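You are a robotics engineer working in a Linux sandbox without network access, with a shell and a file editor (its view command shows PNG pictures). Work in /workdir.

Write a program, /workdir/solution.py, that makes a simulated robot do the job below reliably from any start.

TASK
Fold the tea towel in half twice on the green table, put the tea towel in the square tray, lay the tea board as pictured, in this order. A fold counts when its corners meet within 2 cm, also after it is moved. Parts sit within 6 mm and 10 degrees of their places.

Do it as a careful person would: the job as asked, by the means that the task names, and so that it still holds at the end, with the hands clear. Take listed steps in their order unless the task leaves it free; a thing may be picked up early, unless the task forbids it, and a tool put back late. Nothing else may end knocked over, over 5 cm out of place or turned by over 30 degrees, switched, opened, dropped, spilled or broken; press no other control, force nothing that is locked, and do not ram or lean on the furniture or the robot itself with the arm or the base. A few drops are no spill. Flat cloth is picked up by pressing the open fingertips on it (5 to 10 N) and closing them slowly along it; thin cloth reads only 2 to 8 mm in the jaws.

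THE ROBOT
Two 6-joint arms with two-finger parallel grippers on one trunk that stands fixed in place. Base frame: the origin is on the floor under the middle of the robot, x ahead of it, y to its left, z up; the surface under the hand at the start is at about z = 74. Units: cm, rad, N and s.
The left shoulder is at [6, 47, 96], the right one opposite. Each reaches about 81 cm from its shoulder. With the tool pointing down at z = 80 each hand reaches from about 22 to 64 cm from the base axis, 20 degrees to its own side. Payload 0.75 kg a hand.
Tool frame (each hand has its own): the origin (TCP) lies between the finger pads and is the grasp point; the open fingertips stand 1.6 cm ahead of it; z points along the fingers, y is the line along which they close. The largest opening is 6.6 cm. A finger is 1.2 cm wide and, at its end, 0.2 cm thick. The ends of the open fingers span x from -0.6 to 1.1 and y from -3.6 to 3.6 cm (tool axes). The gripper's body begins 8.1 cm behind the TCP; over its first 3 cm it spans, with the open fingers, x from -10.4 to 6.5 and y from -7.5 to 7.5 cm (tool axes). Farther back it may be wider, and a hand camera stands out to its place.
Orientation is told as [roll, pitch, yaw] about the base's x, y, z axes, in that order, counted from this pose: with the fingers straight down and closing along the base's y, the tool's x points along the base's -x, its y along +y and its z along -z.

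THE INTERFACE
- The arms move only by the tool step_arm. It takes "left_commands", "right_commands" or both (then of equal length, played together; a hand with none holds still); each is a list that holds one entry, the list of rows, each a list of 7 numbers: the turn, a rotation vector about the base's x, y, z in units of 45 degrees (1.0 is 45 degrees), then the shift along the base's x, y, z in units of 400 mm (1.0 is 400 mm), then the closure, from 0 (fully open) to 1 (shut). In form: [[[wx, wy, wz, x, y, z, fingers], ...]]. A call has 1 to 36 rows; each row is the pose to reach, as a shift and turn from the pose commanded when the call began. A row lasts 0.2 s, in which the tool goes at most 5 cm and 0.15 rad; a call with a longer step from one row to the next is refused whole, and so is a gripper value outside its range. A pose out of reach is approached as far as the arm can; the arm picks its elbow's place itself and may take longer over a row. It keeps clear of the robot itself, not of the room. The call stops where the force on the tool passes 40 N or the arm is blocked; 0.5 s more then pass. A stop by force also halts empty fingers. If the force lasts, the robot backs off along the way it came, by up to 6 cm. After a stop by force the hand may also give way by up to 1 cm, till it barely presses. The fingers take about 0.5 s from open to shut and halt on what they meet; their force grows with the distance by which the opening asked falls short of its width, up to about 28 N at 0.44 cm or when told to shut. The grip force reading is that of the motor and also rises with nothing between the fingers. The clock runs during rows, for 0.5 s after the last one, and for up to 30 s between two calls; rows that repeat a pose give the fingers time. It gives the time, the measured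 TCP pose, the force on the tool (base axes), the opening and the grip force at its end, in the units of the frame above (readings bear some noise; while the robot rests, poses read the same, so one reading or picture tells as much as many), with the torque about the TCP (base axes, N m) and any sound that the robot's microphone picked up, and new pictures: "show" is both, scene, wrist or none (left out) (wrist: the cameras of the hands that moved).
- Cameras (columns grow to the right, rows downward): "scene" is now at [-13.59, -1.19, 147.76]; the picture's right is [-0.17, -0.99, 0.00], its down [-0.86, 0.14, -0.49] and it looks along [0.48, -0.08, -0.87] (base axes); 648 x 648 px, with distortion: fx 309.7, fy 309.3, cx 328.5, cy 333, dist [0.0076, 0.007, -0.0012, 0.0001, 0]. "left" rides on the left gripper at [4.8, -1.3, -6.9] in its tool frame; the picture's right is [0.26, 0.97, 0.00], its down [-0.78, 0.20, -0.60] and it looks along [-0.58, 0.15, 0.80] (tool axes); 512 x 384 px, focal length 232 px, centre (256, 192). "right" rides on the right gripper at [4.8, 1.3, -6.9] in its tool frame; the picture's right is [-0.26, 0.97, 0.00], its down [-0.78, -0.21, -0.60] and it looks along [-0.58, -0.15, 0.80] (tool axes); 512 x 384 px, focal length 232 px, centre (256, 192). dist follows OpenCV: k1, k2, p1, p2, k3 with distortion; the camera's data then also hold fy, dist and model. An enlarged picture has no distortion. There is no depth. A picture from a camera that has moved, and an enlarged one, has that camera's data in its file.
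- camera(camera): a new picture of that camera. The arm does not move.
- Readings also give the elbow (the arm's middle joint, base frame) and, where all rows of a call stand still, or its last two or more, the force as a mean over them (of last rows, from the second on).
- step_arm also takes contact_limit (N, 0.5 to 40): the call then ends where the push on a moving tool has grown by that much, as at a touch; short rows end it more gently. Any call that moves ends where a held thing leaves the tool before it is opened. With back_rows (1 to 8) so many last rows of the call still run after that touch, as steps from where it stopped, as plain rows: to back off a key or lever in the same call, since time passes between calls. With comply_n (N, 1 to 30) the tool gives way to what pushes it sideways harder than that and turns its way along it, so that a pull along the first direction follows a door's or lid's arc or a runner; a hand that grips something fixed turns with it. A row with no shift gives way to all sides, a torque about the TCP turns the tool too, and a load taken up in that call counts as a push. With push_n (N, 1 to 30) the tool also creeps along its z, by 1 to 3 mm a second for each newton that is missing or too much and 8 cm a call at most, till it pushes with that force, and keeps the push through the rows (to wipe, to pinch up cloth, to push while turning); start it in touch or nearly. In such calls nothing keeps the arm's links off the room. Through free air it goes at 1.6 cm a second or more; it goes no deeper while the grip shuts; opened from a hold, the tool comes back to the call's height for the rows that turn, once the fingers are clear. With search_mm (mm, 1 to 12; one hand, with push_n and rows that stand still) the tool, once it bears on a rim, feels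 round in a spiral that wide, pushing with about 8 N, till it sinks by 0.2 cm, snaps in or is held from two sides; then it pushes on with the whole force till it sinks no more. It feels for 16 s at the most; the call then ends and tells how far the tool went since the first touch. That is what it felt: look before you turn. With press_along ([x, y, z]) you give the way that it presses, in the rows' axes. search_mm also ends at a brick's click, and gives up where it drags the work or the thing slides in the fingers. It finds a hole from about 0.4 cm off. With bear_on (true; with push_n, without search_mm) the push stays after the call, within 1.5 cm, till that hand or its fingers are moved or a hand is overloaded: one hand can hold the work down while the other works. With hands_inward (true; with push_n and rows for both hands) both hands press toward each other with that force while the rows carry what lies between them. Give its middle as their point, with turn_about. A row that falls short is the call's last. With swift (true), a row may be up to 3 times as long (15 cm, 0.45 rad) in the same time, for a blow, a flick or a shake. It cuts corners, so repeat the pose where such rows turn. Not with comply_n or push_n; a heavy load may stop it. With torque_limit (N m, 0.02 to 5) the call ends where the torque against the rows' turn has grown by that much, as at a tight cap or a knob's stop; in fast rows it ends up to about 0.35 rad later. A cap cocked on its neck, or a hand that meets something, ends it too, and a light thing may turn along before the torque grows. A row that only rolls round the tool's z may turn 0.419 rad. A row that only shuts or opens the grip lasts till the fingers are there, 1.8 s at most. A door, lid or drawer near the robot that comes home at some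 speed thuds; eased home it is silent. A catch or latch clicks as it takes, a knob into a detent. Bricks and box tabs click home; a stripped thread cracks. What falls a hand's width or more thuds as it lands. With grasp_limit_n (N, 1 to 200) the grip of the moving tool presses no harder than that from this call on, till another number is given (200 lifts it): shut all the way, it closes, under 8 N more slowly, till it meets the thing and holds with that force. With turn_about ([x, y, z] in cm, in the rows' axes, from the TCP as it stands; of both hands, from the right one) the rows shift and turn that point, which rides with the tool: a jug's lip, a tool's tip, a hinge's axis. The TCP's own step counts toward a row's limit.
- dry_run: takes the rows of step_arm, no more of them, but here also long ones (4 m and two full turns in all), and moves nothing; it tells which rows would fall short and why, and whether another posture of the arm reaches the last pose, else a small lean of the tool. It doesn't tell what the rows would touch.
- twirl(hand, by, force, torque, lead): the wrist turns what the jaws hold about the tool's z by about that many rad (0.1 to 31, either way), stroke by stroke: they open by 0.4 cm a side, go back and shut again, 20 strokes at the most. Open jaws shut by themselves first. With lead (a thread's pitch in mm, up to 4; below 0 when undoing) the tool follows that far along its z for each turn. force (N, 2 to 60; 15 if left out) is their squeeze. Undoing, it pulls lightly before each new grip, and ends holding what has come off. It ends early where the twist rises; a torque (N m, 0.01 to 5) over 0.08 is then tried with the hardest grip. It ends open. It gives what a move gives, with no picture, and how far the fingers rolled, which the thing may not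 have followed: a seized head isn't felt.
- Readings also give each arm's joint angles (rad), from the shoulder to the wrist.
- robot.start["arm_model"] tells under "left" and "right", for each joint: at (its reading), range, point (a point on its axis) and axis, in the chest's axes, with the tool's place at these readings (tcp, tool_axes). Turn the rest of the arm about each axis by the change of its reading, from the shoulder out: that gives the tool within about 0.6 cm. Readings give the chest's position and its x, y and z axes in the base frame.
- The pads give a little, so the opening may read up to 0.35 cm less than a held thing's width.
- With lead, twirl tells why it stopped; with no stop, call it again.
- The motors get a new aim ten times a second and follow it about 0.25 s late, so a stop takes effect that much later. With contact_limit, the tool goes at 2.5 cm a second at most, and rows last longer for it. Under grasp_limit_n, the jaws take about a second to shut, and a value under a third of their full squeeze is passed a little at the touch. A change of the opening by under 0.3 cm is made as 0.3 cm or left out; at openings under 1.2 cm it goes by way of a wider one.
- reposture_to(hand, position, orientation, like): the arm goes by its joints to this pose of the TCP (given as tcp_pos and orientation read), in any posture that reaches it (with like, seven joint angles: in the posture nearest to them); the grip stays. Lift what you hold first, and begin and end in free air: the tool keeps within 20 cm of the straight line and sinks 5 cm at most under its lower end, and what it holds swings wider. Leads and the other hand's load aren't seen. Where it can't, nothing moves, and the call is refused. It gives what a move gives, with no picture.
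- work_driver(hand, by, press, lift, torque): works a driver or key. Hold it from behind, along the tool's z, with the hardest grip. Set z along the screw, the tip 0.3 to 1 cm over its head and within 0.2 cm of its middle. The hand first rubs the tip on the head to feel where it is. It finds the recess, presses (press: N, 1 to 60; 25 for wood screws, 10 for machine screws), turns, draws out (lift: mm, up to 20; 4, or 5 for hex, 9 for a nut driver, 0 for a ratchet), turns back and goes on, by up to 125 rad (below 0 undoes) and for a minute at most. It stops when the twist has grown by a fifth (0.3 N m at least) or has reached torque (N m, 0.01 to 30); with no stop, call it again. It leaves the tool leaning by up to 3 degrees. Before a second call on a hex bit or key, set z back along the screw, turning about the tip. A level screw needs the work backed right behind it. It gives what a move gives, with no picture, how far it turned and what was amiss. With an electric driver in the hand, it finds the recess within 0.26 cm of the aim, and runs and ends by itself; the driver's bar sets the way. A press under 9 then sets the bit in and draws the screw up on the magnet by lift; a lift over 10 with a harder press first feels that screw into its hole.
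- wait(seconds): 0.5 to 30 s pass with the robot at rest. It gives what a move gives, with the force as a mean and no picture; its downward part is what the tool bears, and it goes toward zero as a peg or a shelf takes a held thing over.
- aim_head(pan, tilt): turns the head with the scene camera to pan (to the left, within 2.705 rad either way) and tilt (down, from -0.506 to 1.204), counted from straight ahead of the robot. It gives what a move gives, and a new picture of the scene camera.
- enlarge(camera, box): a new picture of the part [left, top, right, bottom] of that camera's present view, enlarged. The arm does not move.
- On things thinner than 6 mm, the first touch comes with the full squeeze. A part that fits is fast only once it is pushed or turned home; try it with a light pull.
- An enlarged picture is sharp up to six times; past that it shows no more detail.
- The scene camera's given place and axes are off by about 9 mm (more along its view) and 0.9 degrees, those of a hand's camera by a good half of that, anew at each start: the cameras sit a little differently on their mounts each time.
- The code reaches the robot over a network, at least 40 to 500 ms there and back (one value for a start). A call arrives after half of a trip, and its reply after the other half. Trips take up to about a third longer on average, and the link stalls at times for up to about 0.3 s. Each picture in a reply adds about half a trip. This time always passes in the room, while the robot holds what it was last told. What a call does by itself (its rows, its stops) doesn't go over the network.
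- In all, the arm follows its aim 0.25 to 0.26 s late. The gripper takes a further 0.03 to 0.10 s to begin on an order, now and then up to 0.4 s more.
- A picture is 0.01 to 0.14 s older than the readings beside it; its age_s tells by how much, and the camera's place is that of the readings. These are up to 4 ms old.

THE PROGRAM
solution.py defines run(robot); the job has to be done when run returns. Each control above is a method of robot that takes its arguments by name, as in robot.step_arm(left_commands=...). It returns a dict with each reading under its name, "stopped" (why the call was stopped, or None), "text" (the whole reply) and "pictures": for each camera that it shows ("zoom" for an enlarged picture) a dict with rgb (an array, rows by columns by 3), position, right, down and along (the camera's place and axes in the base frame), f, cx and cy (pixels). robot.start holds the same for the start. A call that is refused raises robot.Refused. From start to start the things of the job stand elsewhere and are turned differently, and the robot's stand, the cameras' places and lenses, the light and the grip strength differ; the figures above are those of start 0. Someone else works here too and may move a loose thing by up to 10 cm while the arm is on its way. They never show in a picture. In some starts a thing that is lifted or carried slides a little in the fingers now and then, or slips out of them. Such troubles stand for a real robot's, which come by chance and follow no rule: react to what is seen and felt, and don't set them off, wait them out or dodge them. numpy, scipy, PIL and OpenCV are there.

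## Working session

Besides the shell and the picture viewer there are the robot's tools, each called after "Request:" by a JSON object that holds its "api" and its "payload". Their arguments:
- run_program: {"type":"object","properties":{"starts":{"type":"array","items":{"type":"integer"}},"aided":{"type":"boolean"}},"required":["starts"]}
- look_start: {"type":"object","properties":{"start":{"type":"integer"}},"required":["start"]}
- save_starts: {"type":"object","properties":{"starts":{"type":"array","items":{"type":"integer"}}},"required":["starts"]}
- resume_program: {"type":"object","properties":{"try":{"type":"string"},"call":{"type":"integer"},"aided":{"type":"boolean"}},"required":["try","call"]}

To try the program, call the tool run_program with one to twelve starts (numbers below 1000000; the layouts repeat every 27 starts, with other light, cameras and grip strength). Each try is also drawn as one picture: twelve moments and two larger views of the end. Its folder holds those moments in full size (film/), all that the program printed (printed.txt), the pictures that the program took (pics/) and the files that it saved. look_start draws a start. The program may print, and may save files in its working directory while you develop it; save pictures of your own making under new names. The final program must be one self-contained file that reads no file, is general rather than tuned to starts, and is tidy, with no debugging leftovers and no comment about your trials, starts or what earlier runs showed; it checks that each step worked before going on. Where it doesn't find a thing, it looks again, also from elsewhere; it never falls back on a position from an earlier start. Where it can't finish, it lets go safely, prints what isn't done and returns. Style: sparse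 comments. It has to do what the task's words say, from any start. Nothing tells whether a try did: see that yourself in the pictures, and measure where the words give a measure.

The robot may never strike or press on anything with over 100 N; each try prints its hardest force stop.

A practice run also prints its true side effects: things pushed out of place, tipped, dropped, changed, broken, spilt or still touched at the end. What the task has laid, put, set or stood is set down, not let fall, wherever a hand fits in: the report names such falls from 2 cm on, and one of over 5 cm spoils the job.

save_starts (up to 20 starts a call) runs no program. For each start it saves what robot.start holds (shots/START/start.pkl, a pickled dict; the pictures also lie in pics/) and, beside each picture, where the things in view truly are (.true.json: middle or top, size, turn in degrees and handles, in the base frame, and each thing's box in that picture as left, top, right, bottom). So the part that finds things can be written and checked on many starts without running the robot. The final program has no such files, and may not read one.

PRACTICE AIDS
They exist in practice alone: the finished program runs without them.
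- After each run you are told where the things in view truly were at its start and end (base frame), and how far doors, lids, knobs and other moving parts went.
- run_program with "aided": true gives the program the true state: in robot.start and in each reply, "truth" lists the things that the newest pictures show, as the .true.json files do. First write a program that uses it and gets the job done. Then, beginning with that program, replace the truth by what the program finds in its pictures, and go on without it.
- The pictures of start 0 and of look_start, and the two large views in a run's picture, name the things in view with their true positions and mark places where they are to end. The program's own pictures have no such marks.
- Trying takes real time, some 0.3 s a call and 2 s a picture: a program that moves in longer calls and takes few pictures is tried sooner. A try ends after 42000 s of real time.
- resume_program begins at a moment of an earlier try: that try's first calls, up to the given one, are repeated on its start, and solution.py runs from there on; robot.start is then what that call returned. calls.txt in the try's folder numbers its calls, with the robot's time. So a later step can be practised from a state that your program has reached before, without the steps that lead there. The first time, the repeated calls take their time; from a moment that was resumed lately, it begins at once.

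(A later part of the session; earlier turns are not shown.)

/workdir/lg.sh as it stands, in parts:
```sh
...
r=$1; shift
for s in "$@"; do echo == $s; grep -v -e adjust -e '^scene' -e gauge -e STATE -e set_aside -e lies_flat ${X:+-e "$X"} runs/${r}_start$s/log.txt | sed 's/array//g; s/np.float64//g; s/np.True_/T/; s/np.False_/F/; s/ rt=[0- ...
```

Request:
{"api": "run_program", "payload": {"starts": [46,50,47,66,31,35,51,38,42,45,49,43], "aided": true}}

```text
start 46: the program ran to its end; ended at 475 s after 331 calls; force stops 0; side effects: none; picture: runs/079_start46/film.png
truly, at the start (base frame, cm): tea towel middle [48.0, -13.6, 75.9], its own corners [[43.5, -6.2, 74.3], [43.5, -15.6, 74.1], [57.7, -18.9, 74.2], [52.9, -2.9, 74.1]], 34% lying open; green table top [58.8, 15.0, 74.0], turned 90.0 degrees; basket top [57.2, 22.1, 74.5], turned -106.0 degrees; bamboo tea board middle [46.2, -44.4, 75.1], turned -90.0 degrees; cup stand middle [29.6, 26.3, 74.6], turned -86.0 degrees; celadon cup middle [37.8, 27.5, 76.0], turned -26.0 degrees; cup stand middle [36.0, -12.2, 74.6], turned -176.0 degrees; celadon cup middle [51.2, 0.3, 76.0], turned 95.0 degrees; cup stand middle [59.7, 3.0, 74.6], turned 25.0 degrees; celadon cup middle [30.5, 15.0, 76.0], turned -142.0 degrees; small clay pot middle [79.9, -44.4, 76.8], turned -89.0 degrees; steel infuser middle [67.1, -14.0, 75.8], turned -115.0 degrees; clay lid middle [30.6, -21.7, 75.5], turned 29.0 degrees; square tray middle [57.2, 22.1, 75.5], turned -106.0 degrees; thumb nut middle [30.8, 38.0, 74.5], turned -90.0 degrees; thumb nut middle [35.8, 38.0, 74.5], turned -90.0 degrees
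truly, at the end (base frame, cm): tea towel middle [48.0, -13.6, 75.9], its own corners [[43.5, -6.2, 74.3], [43.5, -15.6, 74.1], [57.7, -18.9, 74.2], [52.9, -2.9, 74.1]], 34% lying open; green table top [58.8, 15.0, 74.0], turned 90.0 degrees; basket top [57.2, 22.1, 74.5], turned -106.0 degrees; bamboo tea board middle [46.2, -44.4, 75.1], turned -90.0 degrees; cup stand middle [36.3, -39.5, 76.2], turned -137.0 degrees; celadon cup middle [36.0, -49.2, 78.4], turned -116.0 degrees; cup stand middle [43.0, -44.5, 76.2], turned 134.0 degrees; celadon cup middle [42.9, -44.6, 78.4], turned 45.0 degrees; cup stand middle [36.3, -49.2, 76.2], turned -6.0 degrees; celadon cup middle [36.3, -39.4, 78.4], turned 158.0 degrees; small clay pot middle [83.9, -45.2, 76.8], turned -96.0 degrees; steel infuser middle [67.1, -14.0, 75.8], turned -115.0 degrees; clay lid middle [30.6, -21.7, 75.5], turned 29.0 degrees; thumb nut middle [30.8, 43.0, 74.5], turned -90.0 degrees; cell clamp middle [32.8, 49.2, 74.4], turned -90.0 degrees; thumb nut middle [35.8, 43.0, 74.5], turned -90.0 degrees
trouble a pot could not be put in its place
t 474.9

start 50: the program ran to its end; ended at 436 s after 317 calls; force stops 0; side effects: none; picture: runs/079_start50/film.png
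truly, at the start (base frame, cm): tea towel middle [51.6, -16.9, 75.8], its own corners [[45.7, -9.6, 74.1], [46.5, -19.3, 74.1], [60.8, -25.5, 74.1], [60.4, -6.5, 74.1]], 34% lying open; green table top [58.8, 10.0, 74.0], turned 90.0 degrees; basket top [58.0, 5.0, 74.5], turned 1.0 degrees; bamboo tea board middle [42.7, -47.6, 75.1], turned -92.0 degrees; cup stand middle [32.7, 25.8, 74.6], turned 56.0 degrees; celadon cup middle [44.0, 27.4, 76.0], turned -157.0 degrees; cup stand middle [33.8, 15.6, 74.6], turned -41.0 degrees; celadon cup middle [33.1, -17.8, 76.0], turned 90.0 degrees; cup stand middle [41.8, -5.3, 74.6], turned -95.0 degrees; celadon cup middle [39.9, 5.0, 76.0], turned 157.0 degrees; small clay pot middle [78.7, -51.9, 76.8], turned -159.0 degrees; steel infuser middle [67.0, -30.6, 75.8], turned -82.0 degrees; clay lid middle [54.7, -28.4, 75.5], turned 171.0 degrees; thumb nut middle [30.8, 33.0, 74.5], turned -90.0 degrees; thumb nut middle [35.8, 33.0, 74.5], turned -90.0 degrees; square tray middle [58.0, 5.0, 75.5], turned 1.0 degrees
truly, at the end (base frame, cm): tea towel middle [51.6, -16.9, 75.8], its own corners [[45.7, -9.6, 74.1], [46.5, -19.3, 74.1], [60.8, -25.5, 74.1], [60.4, -6.5, 74.1]], 34% lying open; green table top [58.8, 10.0, 74.0], turned 90.0 degrees; basket top [58.0, 5.0, 74.5], turned 1.0 degrees; bamboo tea board middle [42.7, -47.6, 75.1], turned -92.0 degrees; cup stand middle [32.4, -52.2, 76.2], turned -63.0 degrees; celadon cup middle [32.5, -52.2, 78.4], turned 130.0 degrees; cup stand middle [33.0, -42.4, 76.2], turned -81.0 degrees; celadon cup middle [39.7, -47.5, 78.4], turned 40.0 degrees; cup stand middle [39.7, -47.5, 76.2], turned -145.0 degrees; celadon cup middle [33.0, -42.5, 78.4], turned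 57.0 degrees; small clay pot middle [83.2, -51.3, 76.8], turned -159.0 degrees; steel infuser middle [67.0, -30.6, 75.8], turned -82.0 degrees; clay lid middle [54.7, -28.4, 75.5], turned 171.0 degrees; cell clamp middle [32.8, 44.2, 74.4], turned -90.0 degrees; cell clamp middle [32.8, 49.0, 74.4], turned -90.0 degrees; thumb nut middle [30.8, 38.0, 74.5], turned -90.0 degrees
trouble a pot could not be put in its place
t 436.2

start 47: the program ran to its end; ended at 819 s after 483 calls; force stops 0; side effects: none; picture: runs/079_start47/film.png
truly, at the start (base frame, cm): tea towel middle [56.0, -8.3, 75.8], its own corners [[49.8, -0.1, 74.1], [57.2, -8.1, 74.1], [66.0, -15.5, 74.2], [59.8, -0.2, 74.1]], 33% lying open; green table top [63.8, 20.0, 74.0], turned 90.0 degrees; basket top [63.0, 20.8, 74.5], turned -90.0 degrees; bamboo tea board middle [48.8, -38.5, 75.1], turned -90.0 degrees; cup stand middle [33.0, 36.2, 74.6], turned -61.0 degrees; celadon cup middle [63.9, 39.6, 76.0], turned -4.0 degrees; cup stand middle [41.2, 8.5, 74.6], turned 147.0 degrees; celadon cup middle [38.1, -12.8, 76.0], turned -111.0 degrees; cup stand middle [31.5, 15.2, 74.6], turned -83.0 degrees; celadon cup middle [44.7, 32.9, 76.0], turned 148.0 degrees; small clay pot middle [77.8, -39.7, 76.8], turned -13.0 degrees; steel infuser middle [64.7, -20.9, 75.8], turned 93.0 degrees; clay lid middle [50.0, -18.1, 75.5], turned -1.0 degrees; thumb nut middle [35.8, 43.0, 74.5], turned -90.0 degrees; square tray middle [63.0, 20.8, 75.5], turned -90.0 degrees; thumb nut middle [40.8, 43.0, 74.5], turned -90.0 degrees
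truly, at the end (base frame, cm): tea towel middle [56.0, -8.3, 75.8], its own corners [[49.8, -0.1, 74.1], [57.2, -8.1, 74.1], [66.0, -15.5, 74.2], [59.8, -0.2, 74.1]], 33% lying open; green table top [63.8, 20.0, 74.0], turned 90.0 degrees; basket top [63.0, 20.8, 74.5], turned -90.0 degrees; bamboo tea board middle [48.8, -38.5, 75.1], turned -90.0 degrees; cup stand middle [39.0, -43.2, 76.2], turned -161.0 degrees; celadon cup middle [38.9, -43.3, 78.4], turned -104.0 degrees; cup stand middle [46.0, -38.5, 76.2], turned 137.0 degrees; celadon cup middle [45.9, -38.5, 78.4], turned -150.0 degrees; cup stand middle [39.0, -33.6, 76.2], turned -174.0 degrees; celadon cup middle [39.2, -33.7, 78.4], turned 68.0 degrees; small clay pot middle [76.6, -40.7, 77.7], turned -56.0 degrees; steel infuser middle [64.7, -20.9, 75.8], turned 93.0 degrees; clay lid middle [50.0, -18.1, 75.5], turned -1.0 degrees; thumb nut middle [35.8, 43.0, 74.5], turned -90.0 degrees; thumb nut middle [35.8, 48.0, 74.5], turned -90.0 degrees; thumb nut middle [40.8, 43.0, 74.5], turned -90.0 degrees
trouble a pot could not be put in its place
t 818.5

start 66: the program ran to its end; ended at 477 s after 292 calls; force stops 0; side effects: none; picture: runs/079_start66/film.png
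truly, at the start (base frame, cm): tea towel middle [51.9, -4.1, 75.9], its own corners [[40.7, 2.4, 74.1], [49.9, -7.1, 74.1], [60.6, -13.7, 74.1], [59.0, 7.4, 74.1]], 41% lying open; green table top [58.8, 20.0, 74.0], turned 90.0 degrees; basket top [60.7, 28.7, 74.5], turned -91.0 degrees; bamboo tea board middle [45.1, -38.1, 75.1], turned -93.0 degrees; cup stand middle [30.6, 36.6, 74.6], turned -101.0 degrees; celadon cup middle [43.6, 34.9, 76.0], turned -97.0 degrees; cup stand middle [42.5, 22.1, 74.6], turned 40.0 degrees; celadon cup middle [44.8, 10.2, 76.0], turned -109.0 degrees; cup stand middle [30.8, 19.5, 74.6], turned -65.0 degrees; celadon cup middle [34.9, 2.4, 76.0], turned -146.0 degrees; small clay pot middle [77.4, -43.6, 76.8], turned -147.0 degrees; steel infuser middle [60.8, -20.6, 75.8], turned 132.0 degrees; clay lid middle [47.4, -21.7, 75.5], turned -87.0 degrees; square tray middle [60.7, 28.7, 75.5], turned -91.0 degrees; thumb nut middle [35.8, 43.0, 74.5], turned -90.0 degrees; thumb nut middle [30.8, 43.0, 74.5], turned -90.0 degrees
truly, at the end (base frame, cm): tea towel middle [51.9, -4.1, 75.9], its own corners [[40.7, 2.4, 74.1], [49.9, -7.1, 74.1], [60.6, -13.7, 74.1], [59.0, 7.4, 74.1]], 41% lying open; green table top [58.8, 20.0, 74.0], turned 90.0 degrees; basket top [60.7, 28.7, 74.5], turned -91.0 degrees; bamboo tea board middle [45.0, -38.1, 75.1], turned -93.0 degrees; cup stand middle [34.9, -42.4, 76.2], turned 168.0 degrees; celadon cup middle [34.9, -42.4, 78.4], turned 169.0 degrees; cup stand middle [35.2, -32.9, 76.2], turned -49.0 degrees; celadon cup middle [35.2, -33.0, 78.4], turned -157.0 degrees; cup stand middle [42.1, -37.9, 76.2], turned -154.0 degrees; celadon cup middle [42.3, -37.9, 78.4],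 turned 164.0 degrees; small clay pot middle [53.9, -38.7, 78.4], turned -94.0 degrees; clay lid middle [53.7, -38.7, 82.1], turned -110.0 degrees; thumb nut middle [30.8, 43.0, 74.5], turned -90.0 degrees; thumb nut middle [30.8, 48.0, 74.5], turned -90.0 degrees; thumb nut middle [35.8, 43.0, 74.5], turned -90.0 degrees; thumb nut middle [35.8, 48.0, 74.5], turned -90.0 degrees
t 476.6

start 31: the program ran to its end; ended at 524 s after 306 calls; force stops 0; side effects: none; picture: runs/079_start31/film.png
truly, at the start (base frame, cm): tea towel middle [46.6, 3.1, 75.8], its own corners [[40.7, 10.4, 74.1], [41.5, 0.7, 74.1], [55.8, -5.5, 74.1], [55.4, 13.5, 74.1]], 34% lying open; green table top [53.8, 30.0, 74.0], turned 90.0 degrees; basket top [41.5, 38.1, 74.5], turned -85.0 degrees; bamboo tea board middle [40.7, -20.4, 75.1], turned 92.0 degrees; cup stand middle [22.6, 33.6, 74.6], turned 172.0 degrees; celadon cup middle [60.9, 22.3, 76.0], turned 113.0 degrees; cup stand middle [31.6, 6.0, 74.6], turned 159.0 degrees; celadon cup middle [52.8, 20.5, 76.0], turned -7.0 degrees; cup stand middle [29.8, 16.6, 74.6], turned -100.0 degrees; celadon cup middle [39.4, 17.8, 76.0], turned 163.0 degrees; small clay pot middle [72.2, -31.2, 76.8], turned 138.0 degrees; steel infuser middle [44.8, -39.0, 75.8], turned -159.0 degrees; clay lid middle [60.8, -14.1, 75.5], turned -99.0 degrees; square tray middle [41.5, 38.1, 75.5], turned -85.0 degrees
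truly, at the end (base frame, cm): tea towel middle [46.6, 3.1, 75.8], its own corners [[40.7, 10.4, 74.1], [41.5, 0.7, 74.1], [55.8, -5.5, 74.1], [55.4, 13.5, 74.1]], 34% lying open; green table top [53.8, 30.0, 74.0], turned 90.0 degrees; basket top [41.5, 38.1, 74.5], turned -85.0 degrees; bamboo tea board middle [40.7, -20.4, 75.1], turned 92.0 degrees; cup stand middle [43.8, -20.4, 76.2], turned -108.0 degrees; celadon cup middle [43.8, -20.4, 78.4], turned 23.0 degrees; cup stand middle [50.8, -24.9, 76.2], turned 59.0 degrees; celadon cup middle [50.7, -24.8, 78.4], turned -76.0 degrees; cup stand middle [50.4, -15.4, 76.2], turned -140.0 degrees; celadon cup middle [50.5, -15.2, 78.4], turned 122.0 degrees; small clay pot middle [31.9, -20.4, 78.4], turned 89.0 degrees; clay lid middle [31.7, -20.7, 82.1], turned -69.0 degrees; thumb nut middle [30.8, 53.0, 74.5], turned -90.0 degrees; thumb nut middle [25.8, 53.0, 74.5], turned -90.0 degrees; thumb nut middle [30.8, 58.0, 74.5], turned -90.0 degrees; square tray middle [41.5, 38.1, 75.5], turned -85.0 degrees
t 523.8

start 35: the program ran to its end; ended at 390 s after 261 calls; force stops 0; side effects: none; picture: runs/079_start35/film.png
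truly, at the start (base frame, cm): tea towel middle [51.6, -11.9, 75.8], its own corners [[45.7, -4.6, 74.1], [46.5, -14.3, 74.1], [60.8, -20.5, 74.1], [60.4, -1.5, 74.1]], 34% lying open; green table top [58.8, 15.0, 74.0], turned 90.0 degrees; basket top [58.8, 22.0, 74.5], turned -87.0 degrees; bamboo tea board middle [41.2, -34.1, 75.1], turned 87.0 degrees; cup stand middle [33.0, 30.1, 74.6], turned -60.0 degrees; celadon cup middle [35.9, -12.5, 76.0], turned -170.0 degrees; cup stand middle [32.4, 7.4, 74.6], turned 8.0 degrees; celadon cup middle [51.9, 5.1, 76.0], turned 177.0 degrees; cup stand middle [41.4, 11.4, 74.6], turned 140.0 degrees; celadon cup middle [36.9, -3.7, 76.0], turned -172.0 degrees; small clay pot middle [65.7, -46.5, 76.8], turned 85.0 degrees; steel infuser middle [66.0, -24.3, 75.8], turned -85.0 degrees; clay lid middle [65.2, -31.8, 75.5], turned -98.0 degrees; square tray middle [58.8, 22.0, 75.5], turned -87.0 degrees; thumb nut middle [35.8, 38.0, 74.5], turned -90.0 degrees; thumb nut middle [30.8, 38.0, 74.5], turned -90.0 degrees
truly, at the end (base frame, cm): tea towel middle [51.6, -11.9, 75.8], its own corners [[45.7, -4.6, 74.1], [46.5, -14.3, 74.1], [60.8, -20.5, 74.1], [60.4, -1.5, 74.1]], 34% lying open; green table top [58.8, 15.0, 74.0], turned 90.0 degrees; basket top [58.8, 22.0, 74.5], turned -87.0 degrees; bamboo tea board middle [41.2, -34.1, 75.1], turned 87.0 degrees; cup stand middle [44.2, -34.2, 76.2], turned -160.0 degrees; celadon cup middle [51.5, -29.8, 78.4], turned 160.0 degrees; cup stand middle [51.4, -29.9, 76.2], turned -33.0 degrees; celadon cup middle [44.2, -34.2, 78.4], turned 128.0 degrees; cup stand middle [50.9, -39.5, 76.2], turned 70.0 degrees; celadon cup middle [50.7, -39.5, 78.4],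 turned 147.0 degrees; small clay pot middle [32.3, -33.5, 78.4], turned 85.0 degrees; clay lid middle [32.0, -33.9, 82.1], turned -98.0 degrees; thumb nut middle [30.8, 43.0, 74.5], turned -90.0 degrees; thumb nut middle [35.8, 43.0, 74.5], turned -90.0 degrees; cell clamp middle [32.8, 49.2, 74.4], turned -90.0 degrees; thumb nut middle [30.8, 38.0, 74.5], turned -90.0 degrees
t 389.4

start 51: the program ran to its end; ended at 391 s after 264 calls; force stops 1, the hardest at 40 N; side effects: none; picture: runs/079_start51/film.png
truly, at the start (base frame, cm): tea towel middle [51.6, -21.8, 75.8], its own corners [[45.7, -14.6, 74.1], [46.5, -24.3, 74.1], [60.8, -30.5, 74.1], [60.4, -11.5, 74.1]], 34% lying open; green table top [58.8, 5.0, 74.0], turned 90.0 degrees; basket top [58.0, 12.2, 74.5], turned 2.0 degrees; bamboo tea board middle [44.6, -42.0, 75.1], turned 89.0 degrees; cup stand middle [41.2, -0.6, 74.6], turned -108.0 degrees; celadon cup middle [38.1, 19.0, 76.0], turned -106.0 degrees; cup stand middle [35.6, -14.3, 74.6], turned 176.0 degrees; celadon cup middle [31.3, 6.6, 76.0], turned 116.0 degrees; cup stand middle [40.1, -25.5, 74.6], turned 77.0 degrees; celadon cup middle [53.0, -5.4, 76.0], turned 32.0 degrees; small clay pot middle [73.8, -55.8, 76.8], turned -139.0 degrees; steel infuser middle [66.1, -29.2, 75.8], turned -83.0 degrees; clay lid middle [67.0, -42.4, 75.5], turned -86.0 degrees; thumb nut middle [35.8, 28.0, 74.5], turned -90.0 degrees; thumb nut middle [30.8, 28.0, 74.5], turned -90.0 degrees; square tray middle [58.0, 12.2, 75.5], turned 2.0 degrees
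truly, at the end (base frame, cm): tea towel middle [51.6, -21.8, 75.8], its own corners [[45.7, -14.6, 74.1], [46.5, -24.3, 74.1], [60.8, -30.5, 74.1], [60.4, -11.5, 74.1]], 34% lying open; green table top [58.8, 5.0, 74.0], turned 90.0 degrees; basket top [58.0, 12.2, 74.5], turned 2.0 degrees; bamboo tea board middle [44.6, -42.0, 75.1], turned 89.0 degrees; cup stand middle [47.5, -42.0, 76.2], turned -144.0 degrees; celadon cup middle [47.6, -42.0, 78.4], turned -176.0 degrees; cup stand middle [54.5, -46.9, 76.2], turned 86.0 degrees; celadon cup middle [54.4, -37.3, 78.4], turned 65.0 degrees; cup stand middle [54.6, -37.3, 76.2], turned 78.0 degrees; celadon cup middle [54.3, -46.8, 78.4], turned -7.0 degrees; small clay pot middle [36.0, -41.7, 78.4], turned 87.0 degrees; clay lid middle [36.0, -42.0, 82.1], turned -105.0 degrees; contact plate middle [32.8, 50.5, 75.5], turned -90.0 degrees; cell clamp middle [32.8, 44.0, 74.4], turned -90.0 degrees; contact plate middle [32.8, 54.5, 75.5], turned -90.0 degrees; cell clamp middle [32.8, 39.2, 74.4], turned -90.0 degrees
t 391.1

start 38: the program ran to its end; ended at 423 s after 260 calls; force stops 0; side effects: none; picture: runs/079_start38/film.png
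truly, at the start (base frame, cm): tea towel middle [50.4, -11.1, 75.9], its own corners [[45.6, -2.1, 74.5], [49.8, -14.4, 74.1], [59.8, -16.9, 74.2], [54.0, -1.6, 74.1]], 33% lying open; green table top [58.8, 15.0, 74.0], turned 90.0 degrees; basket top [58.0, 20.2, 74.5], turned -2.0 degrees; bamboo tea board middle [41.8, -40.8, 75.1], turned -90.0 degrees; cup stand middle [29.6, 29.5, 74.6], turned -11.0 degrees; celadon cup middle [38.0, 29.3, 76.0], turned -83.0 degrees; cup stand middle [36.1, 15.8, 74.6], turned -62.0 degrees; celadon cup middle [36.3, 7.1, 76.0], turned -165.0 degrees; cup stand middle [36.0, -17.4, 74.6], turned 123.0 degrees; celadon cup middle [37.7, -2.4, 76.0], turned -136.0 degrees; small clay pot middle [63.0, -47.9, 76.8], turned 83.0 degrees; steel infuser middle [53.8, -24.8, 75.8], turned -105.0 degrees; clay lid middle [45.1, -25.2, 75.5], turned 70.0 degrees; square tray middle [58.0, 20.2, 75.5], turned -2.0 degrees; thumb nut middle [35.8, 38.0, 74.5], turned -90.0 degrees; thumb nut middle [30.8, 38.0, 74.5], turned -90.0 degrees
truly, at the end (base frame, cm): tea towel middle [50.4, -11.1, 75.9], its own corners [[45.6, -2.1, 74.5], [49.8, -14.4, 74.1], [59.8, -16.9, 74.2], [54.0, -1.6, 74.1]], 33% lying open; green table top [58.8, 15.0, 74.0], turned 90.0 degrees; basket top [58.0, 20.2, 74.5], turned -2.0 degrees; bamboo tea board middle [41.8, -40.7, 75.1], turned -90.0 degrees; cup stand middle [32.0, -45.4, 76.2], turned -71.0 degrees; celadon cup middle [32.1, -45.4, 78.4], turned -172.0 degrees; cup stand middle [31.8, -35.9, 76.2], turned -121.0 degrees; celadon cup middle [31.9, -35.9, 78.4], turned -156.0 degrees; cup stand middle [38.9, -40.9, 76.2], turned 92.0 degrees; celadon cup middle [38.9, -40.8, 78.4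], turned -172.0 degrees; small clay pot middle [50.5, -41.1, 78.4], turned -91.0 degrees; steel infuser middle [50.3, -41.0, 79.6], turned -115.0 degrees; clay lid middle [50.2, -41.0, 82.1], turned 50.0 degrees; thumb nut middle [30.8, 43.0, 74.5], turned -90.0 degrees; thumb nut middle [35.8, 43.0, 74.5], turned -90.0 degrees; cell clamp middle [32.8, 49.2, 74.4], turned -90.0 degrees
t 422.5

start 42: the program ran to its end; ended at 441 s after 302 calls; force stops 0; side effects: none; picture: runs/079_start42/film.png
truly, at the start (base frame, cm): tea towel middle [53.9, 1.4, 75.6], its own corners [[49.9, 7.5, 74.1], [52.6, -0.2, 74.1], [60.7, -12.5, 74.1], [58.5, 6.9, 74.1]], 32% lying open; green table top [58.8, 25.0, 74.0], turned 90.0 degrees; basket top [58.0, 32.9, 74.5], turned -98.0 degrees; bamboo tea board middle [43.8, -33.5, 75.1], turned -90.0 degrees; cup stand middle [51.4, 11.5, 74.6], turned -5.0 degrees; celadon cup middle [28.3, 35.5, 76.0], turned 162.0 degrees; cup stand middle [32.1, 7.1, 74.6], turned -8.0 degrees; celadon cup middle [39.3, -8.8, 76.0], turned -81.0 degrees; cup stand middle [29.1, 22.3, 74.6], turned -177.0 degrees; celadon cup middle [39.7, 26.7, 76.0], turned -110.0 degrees; small clay pot middle [70.7, -37.6, 76.8], turned 138.0 degrees; steel infuser middle [66.6, -17.4, 75.8], turned -67.0 degrees; clay lid middle [49.2, -12.6, 75.5], turned -69.0 degrees; square tray middle [58.0, 32.9, 75.5], turned -98.0 degrees; thumb nut middle [35.8, 48.0, 74.5], turned -90.0 degrees; thumb nut middle [30.8, 48.0, 74.5], turned -90.0 degrees
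truly, at the end (base frame, cm): tea towel middle [53.9, 1.4, 75.6], its own corners [[49.9, 7.5, 74.1], [52.6, -0.2, 74.1], [60.7, -12.5, 74.1], [58.5, 6.9, 74.1]], 32% lying open; green table top [58.8, 25.0, 74.0], turned 90.0 degrees; basket top [58.0, 32.9, 74.5], turned -98.0 degrees; bamboo tea board middle [43.8, -33.5, 75.1], turned -90.0 degrees; cup stand middle [33.9, -38.3, 76.2], turned -25.0 degrees; celadon cup middle [33.9, -38.4, 78.4], turned 12.0 degrees; cup stand middle [40.8, -33.6, 76.2], turned -54.0 degrees; celadon cup middle [40.6, -33.7, 78.4], turned -113.0 degrees; cup stand middle [33.8, -28.7, 76.2], turned 138.0 degrees; celadon cup middle [33.6, -28.9, 78.4], turned -177.0 degrees; small clay pot middle [52.5, -33.7, 78.4], turned -93.0 degrees; clay lid middle [52.5, -33.5, 82.1], turned -89.0 degrees; thumb nut middle [30.8, 48.0, 74.5], turned -90.0 degrees; thumb nut middle [35.8, 48.0, 74.5], turned -90.0 degrees; thumb nut middle [30.8, 53.0, 74.5], turned -90.0 degrees; thumb nut middle [35.8, 53.0, 74.5], turned -90.0 degrees
t 441.2

start 45: the program ran to its end; ended at 445 s after 289 calls; force stops 0; side effects: none; picture: runs/079_start45/film.png
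truly, at the start (base frame, cm): tea towel middle [51.6, -11.9, 75.8], its own corners [[45.7, -4.6, 74.1], [46.5, -14.3, 74.1], [60.8, -20.5, 74.1], [60.4, -1.5, 74.1]], 34% lying open; green table top [58.8, 15.0, 74.0], turned 90.0 degrees; basket top [57.6, 12.7, 74.5], turned -12.0 degrees; bamboo tea board middle [41.9, -42.1, 75.1], turned -96.0 degrees; cup stand middle [65.3, 30.9, 74.6], turned -177.0 degrees; celadon cup middle [42.7, 30.9, 76.0], turned 112.0 degrees; cup stand middle [31.2, 27.1, 74.6], turned 148.0 degrees; celadon cup middle [40.7, 22.6, 76.0], turned -88.0 degrees; cup stand middle [37.8, -2.5, 74.6], turned -138.0 degrees; celadon cup middle [32.9, 12.2, 76.0], turned 33.0 degrees; small clay pot middle [71.8, -43.8, 76.8], turned 179.0 degrees; steel infuser middle [47.1, -21.9, 75.8], turned 56.0 degrees; clay lid middle [56.7, -25.6, 75.5], turned -26.0 degrees; square tray middle [57.6, 12.7, 75.5], turned -12.0 degrees
truly, at the end (base frame, cm): tea towel middle [51.6, -11.9, 75.8], its own corners [[45.7, -4.6, 74.1], [46.5, -14.3, 74.1], [60.8, -20.5, 74.1], [60.4, -1.5, 74.1]], 34% lying open; green table top [58.8, 15.0, 74.0], turned 90.0 degrees; basket top [57.6, 12.7, 74.5], turned -12.0 degrees; bamboo tea board middle [41.9, -42.0, 75.1], turned -96.0 degrees; cup stand middle [31.3, -45.7, 76.2], turned 113.0 degrees; celadon cup middle [31.2, -45.7, 78.4], turned -29.0 degrees; cup stand middle [32.5, -36.1, 76.2], turned 109.0 degrees; celadon cup middle [32.3, -36.0, 78.4], turned -120.0 degrees; cup stand middle [38.9, -41.8, 76.2], turned -178.0 degrees; celadon cup middle [38.8, -41.7, 78.4], turned 14.0 degrees; small clay pot middle [50.6, -43.3, 78.4], turned -97.0 degrees; steel infuser middle [50.7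, -42.8, 79.6], turned 30.0 degrees; clay lid middle [50.7, -42.8, 82.1], turned -36.0 degrees; thumb nut middle [30.8, 43.0, 74.5], turned -90.0 degrees; thumb nut middle [35.8, 43.0, 74.5], turned -90.0 degrees; cell clamp middle [32.8, 49.2, 74.4], turned -90.0 degrees
t 444.6

start 49: the program ran to its end; ended at 378 s after 257 calls; force stops 0; side effects: none; picture: runs/079_start49/film.png
truly, at the start (base frame, cm): tea towel middle [57.1, -16.1, 75.8], its own corners [[47.4, -6.0, 75.2], [54.4, -19.2, 74.1], [65.5, -24.9, 74.1], [65.2, -6.9, 74.1]], 37% lying open; green table top [58.8, 10.0, 74.0], turned 90.0 degrees; basket top [66.1, 16.2, 74.5], turned 171.0 degrees; bamboo tea board middle [43.8, -48.5, 75.1], turned -90.0 degrees; cup stand middle [29.0, 27.2, 74.6], turned -100.0 degrees; celadon cup middle [40.1, 27.6, 76.0], turned -81.0 degrees; cup stand middle [46.4, 18.6, 74.6], turned 20.0 degrees; celadon cup middle [32.0, -5.8, 76.0], turned 93.0 degrees; cup stand middle [37.6, 14.2, 74.6], turned 165.0 degrees; celadon cup middle [44.9, -1.1, 76.0], turned -65.0 degrees; small clay pot middle [67.1, -51.0, 76.8], turned -71.0 degrees; steel infuser middle [55.4, -34.5, 75.8], turned 82.0 degrees; clay lid middle [64.9, -37.9, 75.5], turned -69.0 degrees; thumb nut middle [35.8, 33.0, 74.5], turned -90.0 degrees; thumb nut middle [30.8, 33.0, 74.5], turned -90.0 degrees; circuit board middle [43.8, 35.5, 75.0], turned -90.0 degrees
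truly, at the end (base frame, cm): tea towel middle [57.1, -16.1, 75.8], its own corners [[47.4, -6.0, 75.2], [54.4, -19.2, 74.1], [65.5, -24.9, 74.1], [65.2, -6.9, 74.1]], 37% lying open; green table top [58.8, 10.0, 74.0], turned 90.0 degrees; basket top [66.1, 16.2, 74.5], turned 171.0 degrees; bamboo tea board middle [43.8, -48.5, 75.1], turned -90.0 degrees; cup stand middle [33.7, -43.8, 76.2], turned -140.0 degrees; celadon cup middle [33.7, -43.9, 78.4], turned -142.0 degrees; cup stand middle [33.8, -53.1, 76.2], turned -79.0 degrees; celadon cup middle [40.8, -48.5, 78.4], turned 34.0 degrees; cup stand middle [40.8, -48.6, 76.2], turned 85.0 degrees; celadon cup middle [33.8, -53.3, 78.4], turned -124.0 degrees; small clay pot middle [52.7, -48.7, 78.4], turned -89.0 degrees; clay lid middle [52.7, -48.3, 82.1], turned -18.0 degrees; cell clamp middle [32.8, 44.2, 74.4], turned -90.0 degrees; cell clamp middle [32.8, 49.0, 74.4], turned -90.0 degrees; thumb nut middle [30.8, 38.0, 74.5], turned -90.0 degrees; contact plate middle [32.8, 55.5, 75.5], turned -90.0 degrees
t 378.3

start 43: the program ran to its end; ended at 444 s after 254 calls; force stops 0; side effects: none; picture: runs/079_start43/film.png
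truly, at the start (base frame, cm): tea towel middle [55.6, -6.3, 76.0], its own corners [[49.2, 2.0, 74.1], [55.8, -7.5, 74.1], [65.2, -13.6, 74.1], [60.5, 2.3, 74.1]], 33% lying open; green table top [58.8, 15.0, 74.0], turned 90.0 degrees; basket top [58.8, 18.8, 74.5], turned -98.0 degrees; bamboo tea board middle [43.8, -43.5, 75.1], turned -90.0 degrees; cup stand middle [27.9, 31.1, 74.6], turned -21.0 degrees; celadon cup middle [40.1, 30.0, 76.0], turned 42.0 degrees; cup stand middle [37.1, 12.2, 74.6], turned -92.0 degrees; celadon cup middle [39.8, -2.8, 76.0], turned -88.0 degrees; cup stand middle [36.8, 21.1, 74.6], turned 76.0 degrees; celadon cup middle [35.3, -22.3, 76.0], turned -162.0 degrees; small clay pot middle [69.2, -44.0, 76.8], turned -40.0 degrees; steel infuser middle [44.2, -25.9, 75.8], turned 166.0 degrees; clay lid middle [55.0, -26.9, 75.5], turned 0.0 degrees
truly, at the end (base frame, cm): tea towel middle [55.6, -6.3, 76.0], its own corners [[49.2, 2.0, 74.1], [55.8, -7.5, 74.1], [65.2, -13.6, 74.1], [60.5, 2.3, 74.1]], 33% lying open; green table top [58.8, 15.0, 74.0], turned 90.0 degrees; basket top [58.8, 18.8, 74.5], turned -98.0 degrees; bamboo tea board middle [43.8, -43.5, 75.1], turned -90.0 degrees; cup stand middle [33.8, -48.3, 76.2], turned 10.0 degrees; celadon cup middle [33.7, -48.4, 78.4], turned -49.0 degrees; cup stand middle [41.1, -43.5, 76.2], turned -171.0 degrees; celadon cup middle [33.9, -38.7, 78.4], turned -112.0 degrees; cup stand middle [33.8, -38.7, 76.2], turned -44.0 degrees; celadon cup middle [41.2, -43.5, 78.4], turned 168.0 degrees; small clay pot middle [52.5, -43.7, 78.4], turned -95.0 degrees; steel infuser middle [52.3, -43.5, 79.6], turned 132.0 degrees; clay lid middle [52.3, -43.6, 82.1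], turned -20.0 degrees; thumb nut middle [30.8, 43.0, 74.5], turned -90.0 degrees; thumb nut middle [35.8, 43.0, 74.5], turned -90.0 degrees; cell clamp middle [32.8, 49.2, 74.4], turned -90.0 degrees
t 443.3
```

```bash
cd /workdir; for s in 66 31 35 51 38 42 45 49 43; do echo -n "$s: "; grep -h FINAL runs/079_start$s/log.txt | sed 's/.*off \([0-9.]*\).*tilt \([0-9]*\).*/\1\/\2/' | tr '\n' ' '; echo; done; for s in 46 50 47; do echo == $s; grep "pot" runs/079_start$s/log.txt | grep -v "scene\|carry\|judge\|None true-exp \[ *[12][0-9]" | head -7 | cut -c1-170; done; cp runs/079_start46/film.png pics/a.png
```

```text
66: 0.14/0 0.14/0 0.13/0 0.23/0 0.11/0 0.30/0 0.18/0 0.16/0 0.16/0 
31: 0.15/0 0.15/0 0.08/0 0.17/0 0.19/0 0.06/0 0.31/0 0.21/0 0.21/0 
35: 0.06/0 0.07/0 0.08/0 0.06/0 0.09/0 0.25/0 0.18/0 0.49/0 0.49/0 
51: 0.11/0 0.05/0 0.08/0 0.29/0 0.11/0 0.28/0 0.25/0 0.32/0 0.25/0 
38: 0.22/0 0.32/0 0.00/0 0.10/0 0.22/0 0.14/0 0.41/0 0.42/0 0.50/0 
42: 0.10/0 0.14/0 0.10/0 0.28/0 0.00/0 0.28/0 0.22/0 0.00/0 0.10/0 
45: 0.16/0 0.25/0 0.09/0 0.24/0 0.11/0 0.12/0 0.38/0 0.13/0 0.13/0 
49: 0.14/0 0.22/0 0.20/0 0.00/0 0.10/0 0.00/0 0.22/0 0.22/0 0.22/0 
43: 0.00/0 0.14/0 0.30/0 0.10/0 0.00/0 0.40/0 0.22/0 0.30/0 0.32/0 
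== 46
   #213 observe pot exp [ 79.96 -44.72  74.  ] seen-exp [-0.04  0.16  0.  ] true-exp [-0.1   0.11  0.  ] tilt 0 0.0 proof 0.58 open 3.08
#211-219 t=343.2 rt=945 take pot[ 79.96 -44.72  74.  ]y4.71p1.00 <right c6.1 l50 80>80> -> False
#225-225 t=348.9 rt=960 make_way pot[ 83.96 -45.52  74.  ]y4.59p1.00 -> False
#231-231 t=355.8 rt=977 make_way pot[ 83.96 -45.52  74.  ]y4.59p1.00 -> False
#237-237 t=362.8 rt=995 make_way pot[ 83.96 -45.52  74.  ]y4.59p1.00 -> False
#243-243 t=369.7 rt=1012 make_way pot[ 83.96 -45.52  74.  ]y4.59p1.00 -> False
#249-249 t=376.7 rt=1029 make_way pot[ 83.96 -45.52  74.  ]y4.59p1.00 -> False
== 50
   #194 observe pot exp [ 79.8  -51.72  74.  ] seen-exp [ 0.83 -0.01 -0.03] true-exp [-0.2 -0.2  0. ] tilt 0 0.6 proof 0.76 open 3.16
#192-205 t=311.7 rt=839 take pot[ 79.8  -51.72  74.  ]y3.51p1.00 <right c9.5 l55 160>160> -> False
   #207 observe pot exp [ 52.4  -47.88  75.6 ] seen-exp None true-exp [31.7  -3.43 -1.6 ] tilt 0  open 6.56
#211-211 t=317.2 rt=856 make_way pot[ 84.24 -51.04  74.  ]y3.51p1.00 -> False
   #213 observe pot exp [ 52.4  -47.88  75.6 ] seen-exp None true-exp [31.7  -3.43 -1.6 ] tilt 0  open 6.56
#217-217 t=323.8 rt=873 make_way pot[ 84.24 -51.04  74.  ]y3.51p1.00 -> False
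   #219 observe pot exp [ 52.4  -47.88  75.6 ] seen-exp None true-exp [31.7  -3.43 -1.6 ] tilt 0  open 6.56
== 47
   #187 observe pot exp [ 77.92 -39.8   74.  ] seen-exp [ 0.59  0.07 -0.23] true-exp [0.2  0.02 0.  ] tilt 0 1.1 proof 0.78 open 3.1
#185-193 t=348.5 rt=925 take pot[ 77.92 -39.8   74.  ]y6.04p0.97 <right c4.7 l45 10>10> -> False
   #201 observe pot exp [ 78.72 -39.48  74.  ] seen-exp [ 0.71  0.11 -0.21] true-exp [ 0.2 -0.   0. ] tilt 0 0.9 proof 0.78 open 3.07
#199-207 t=371.7 rt=981 take pot[ 78.72 -39.48  74.  ]y6.06p0.96 <right c5.1 l50 20>20> -> False
   #223 observe pot exp [ 73.76 -41.4   74.  ] seen-exp None true-exp [ 3.16  0.62 -3.6 ] tilt 67  open 3.1
#221-223 t=397.0 rt=1035 take pot[ 73.76 -41.4   74.  ]y0.68p0.84 <right c4.4 l30 330>330> -> False
   #239 observe pot exp [ 73.84 -41.36  74.  ] seen-exp None true-exp [ 3.08  0.58 -3.6 ] tilt 67  open 3.14
```

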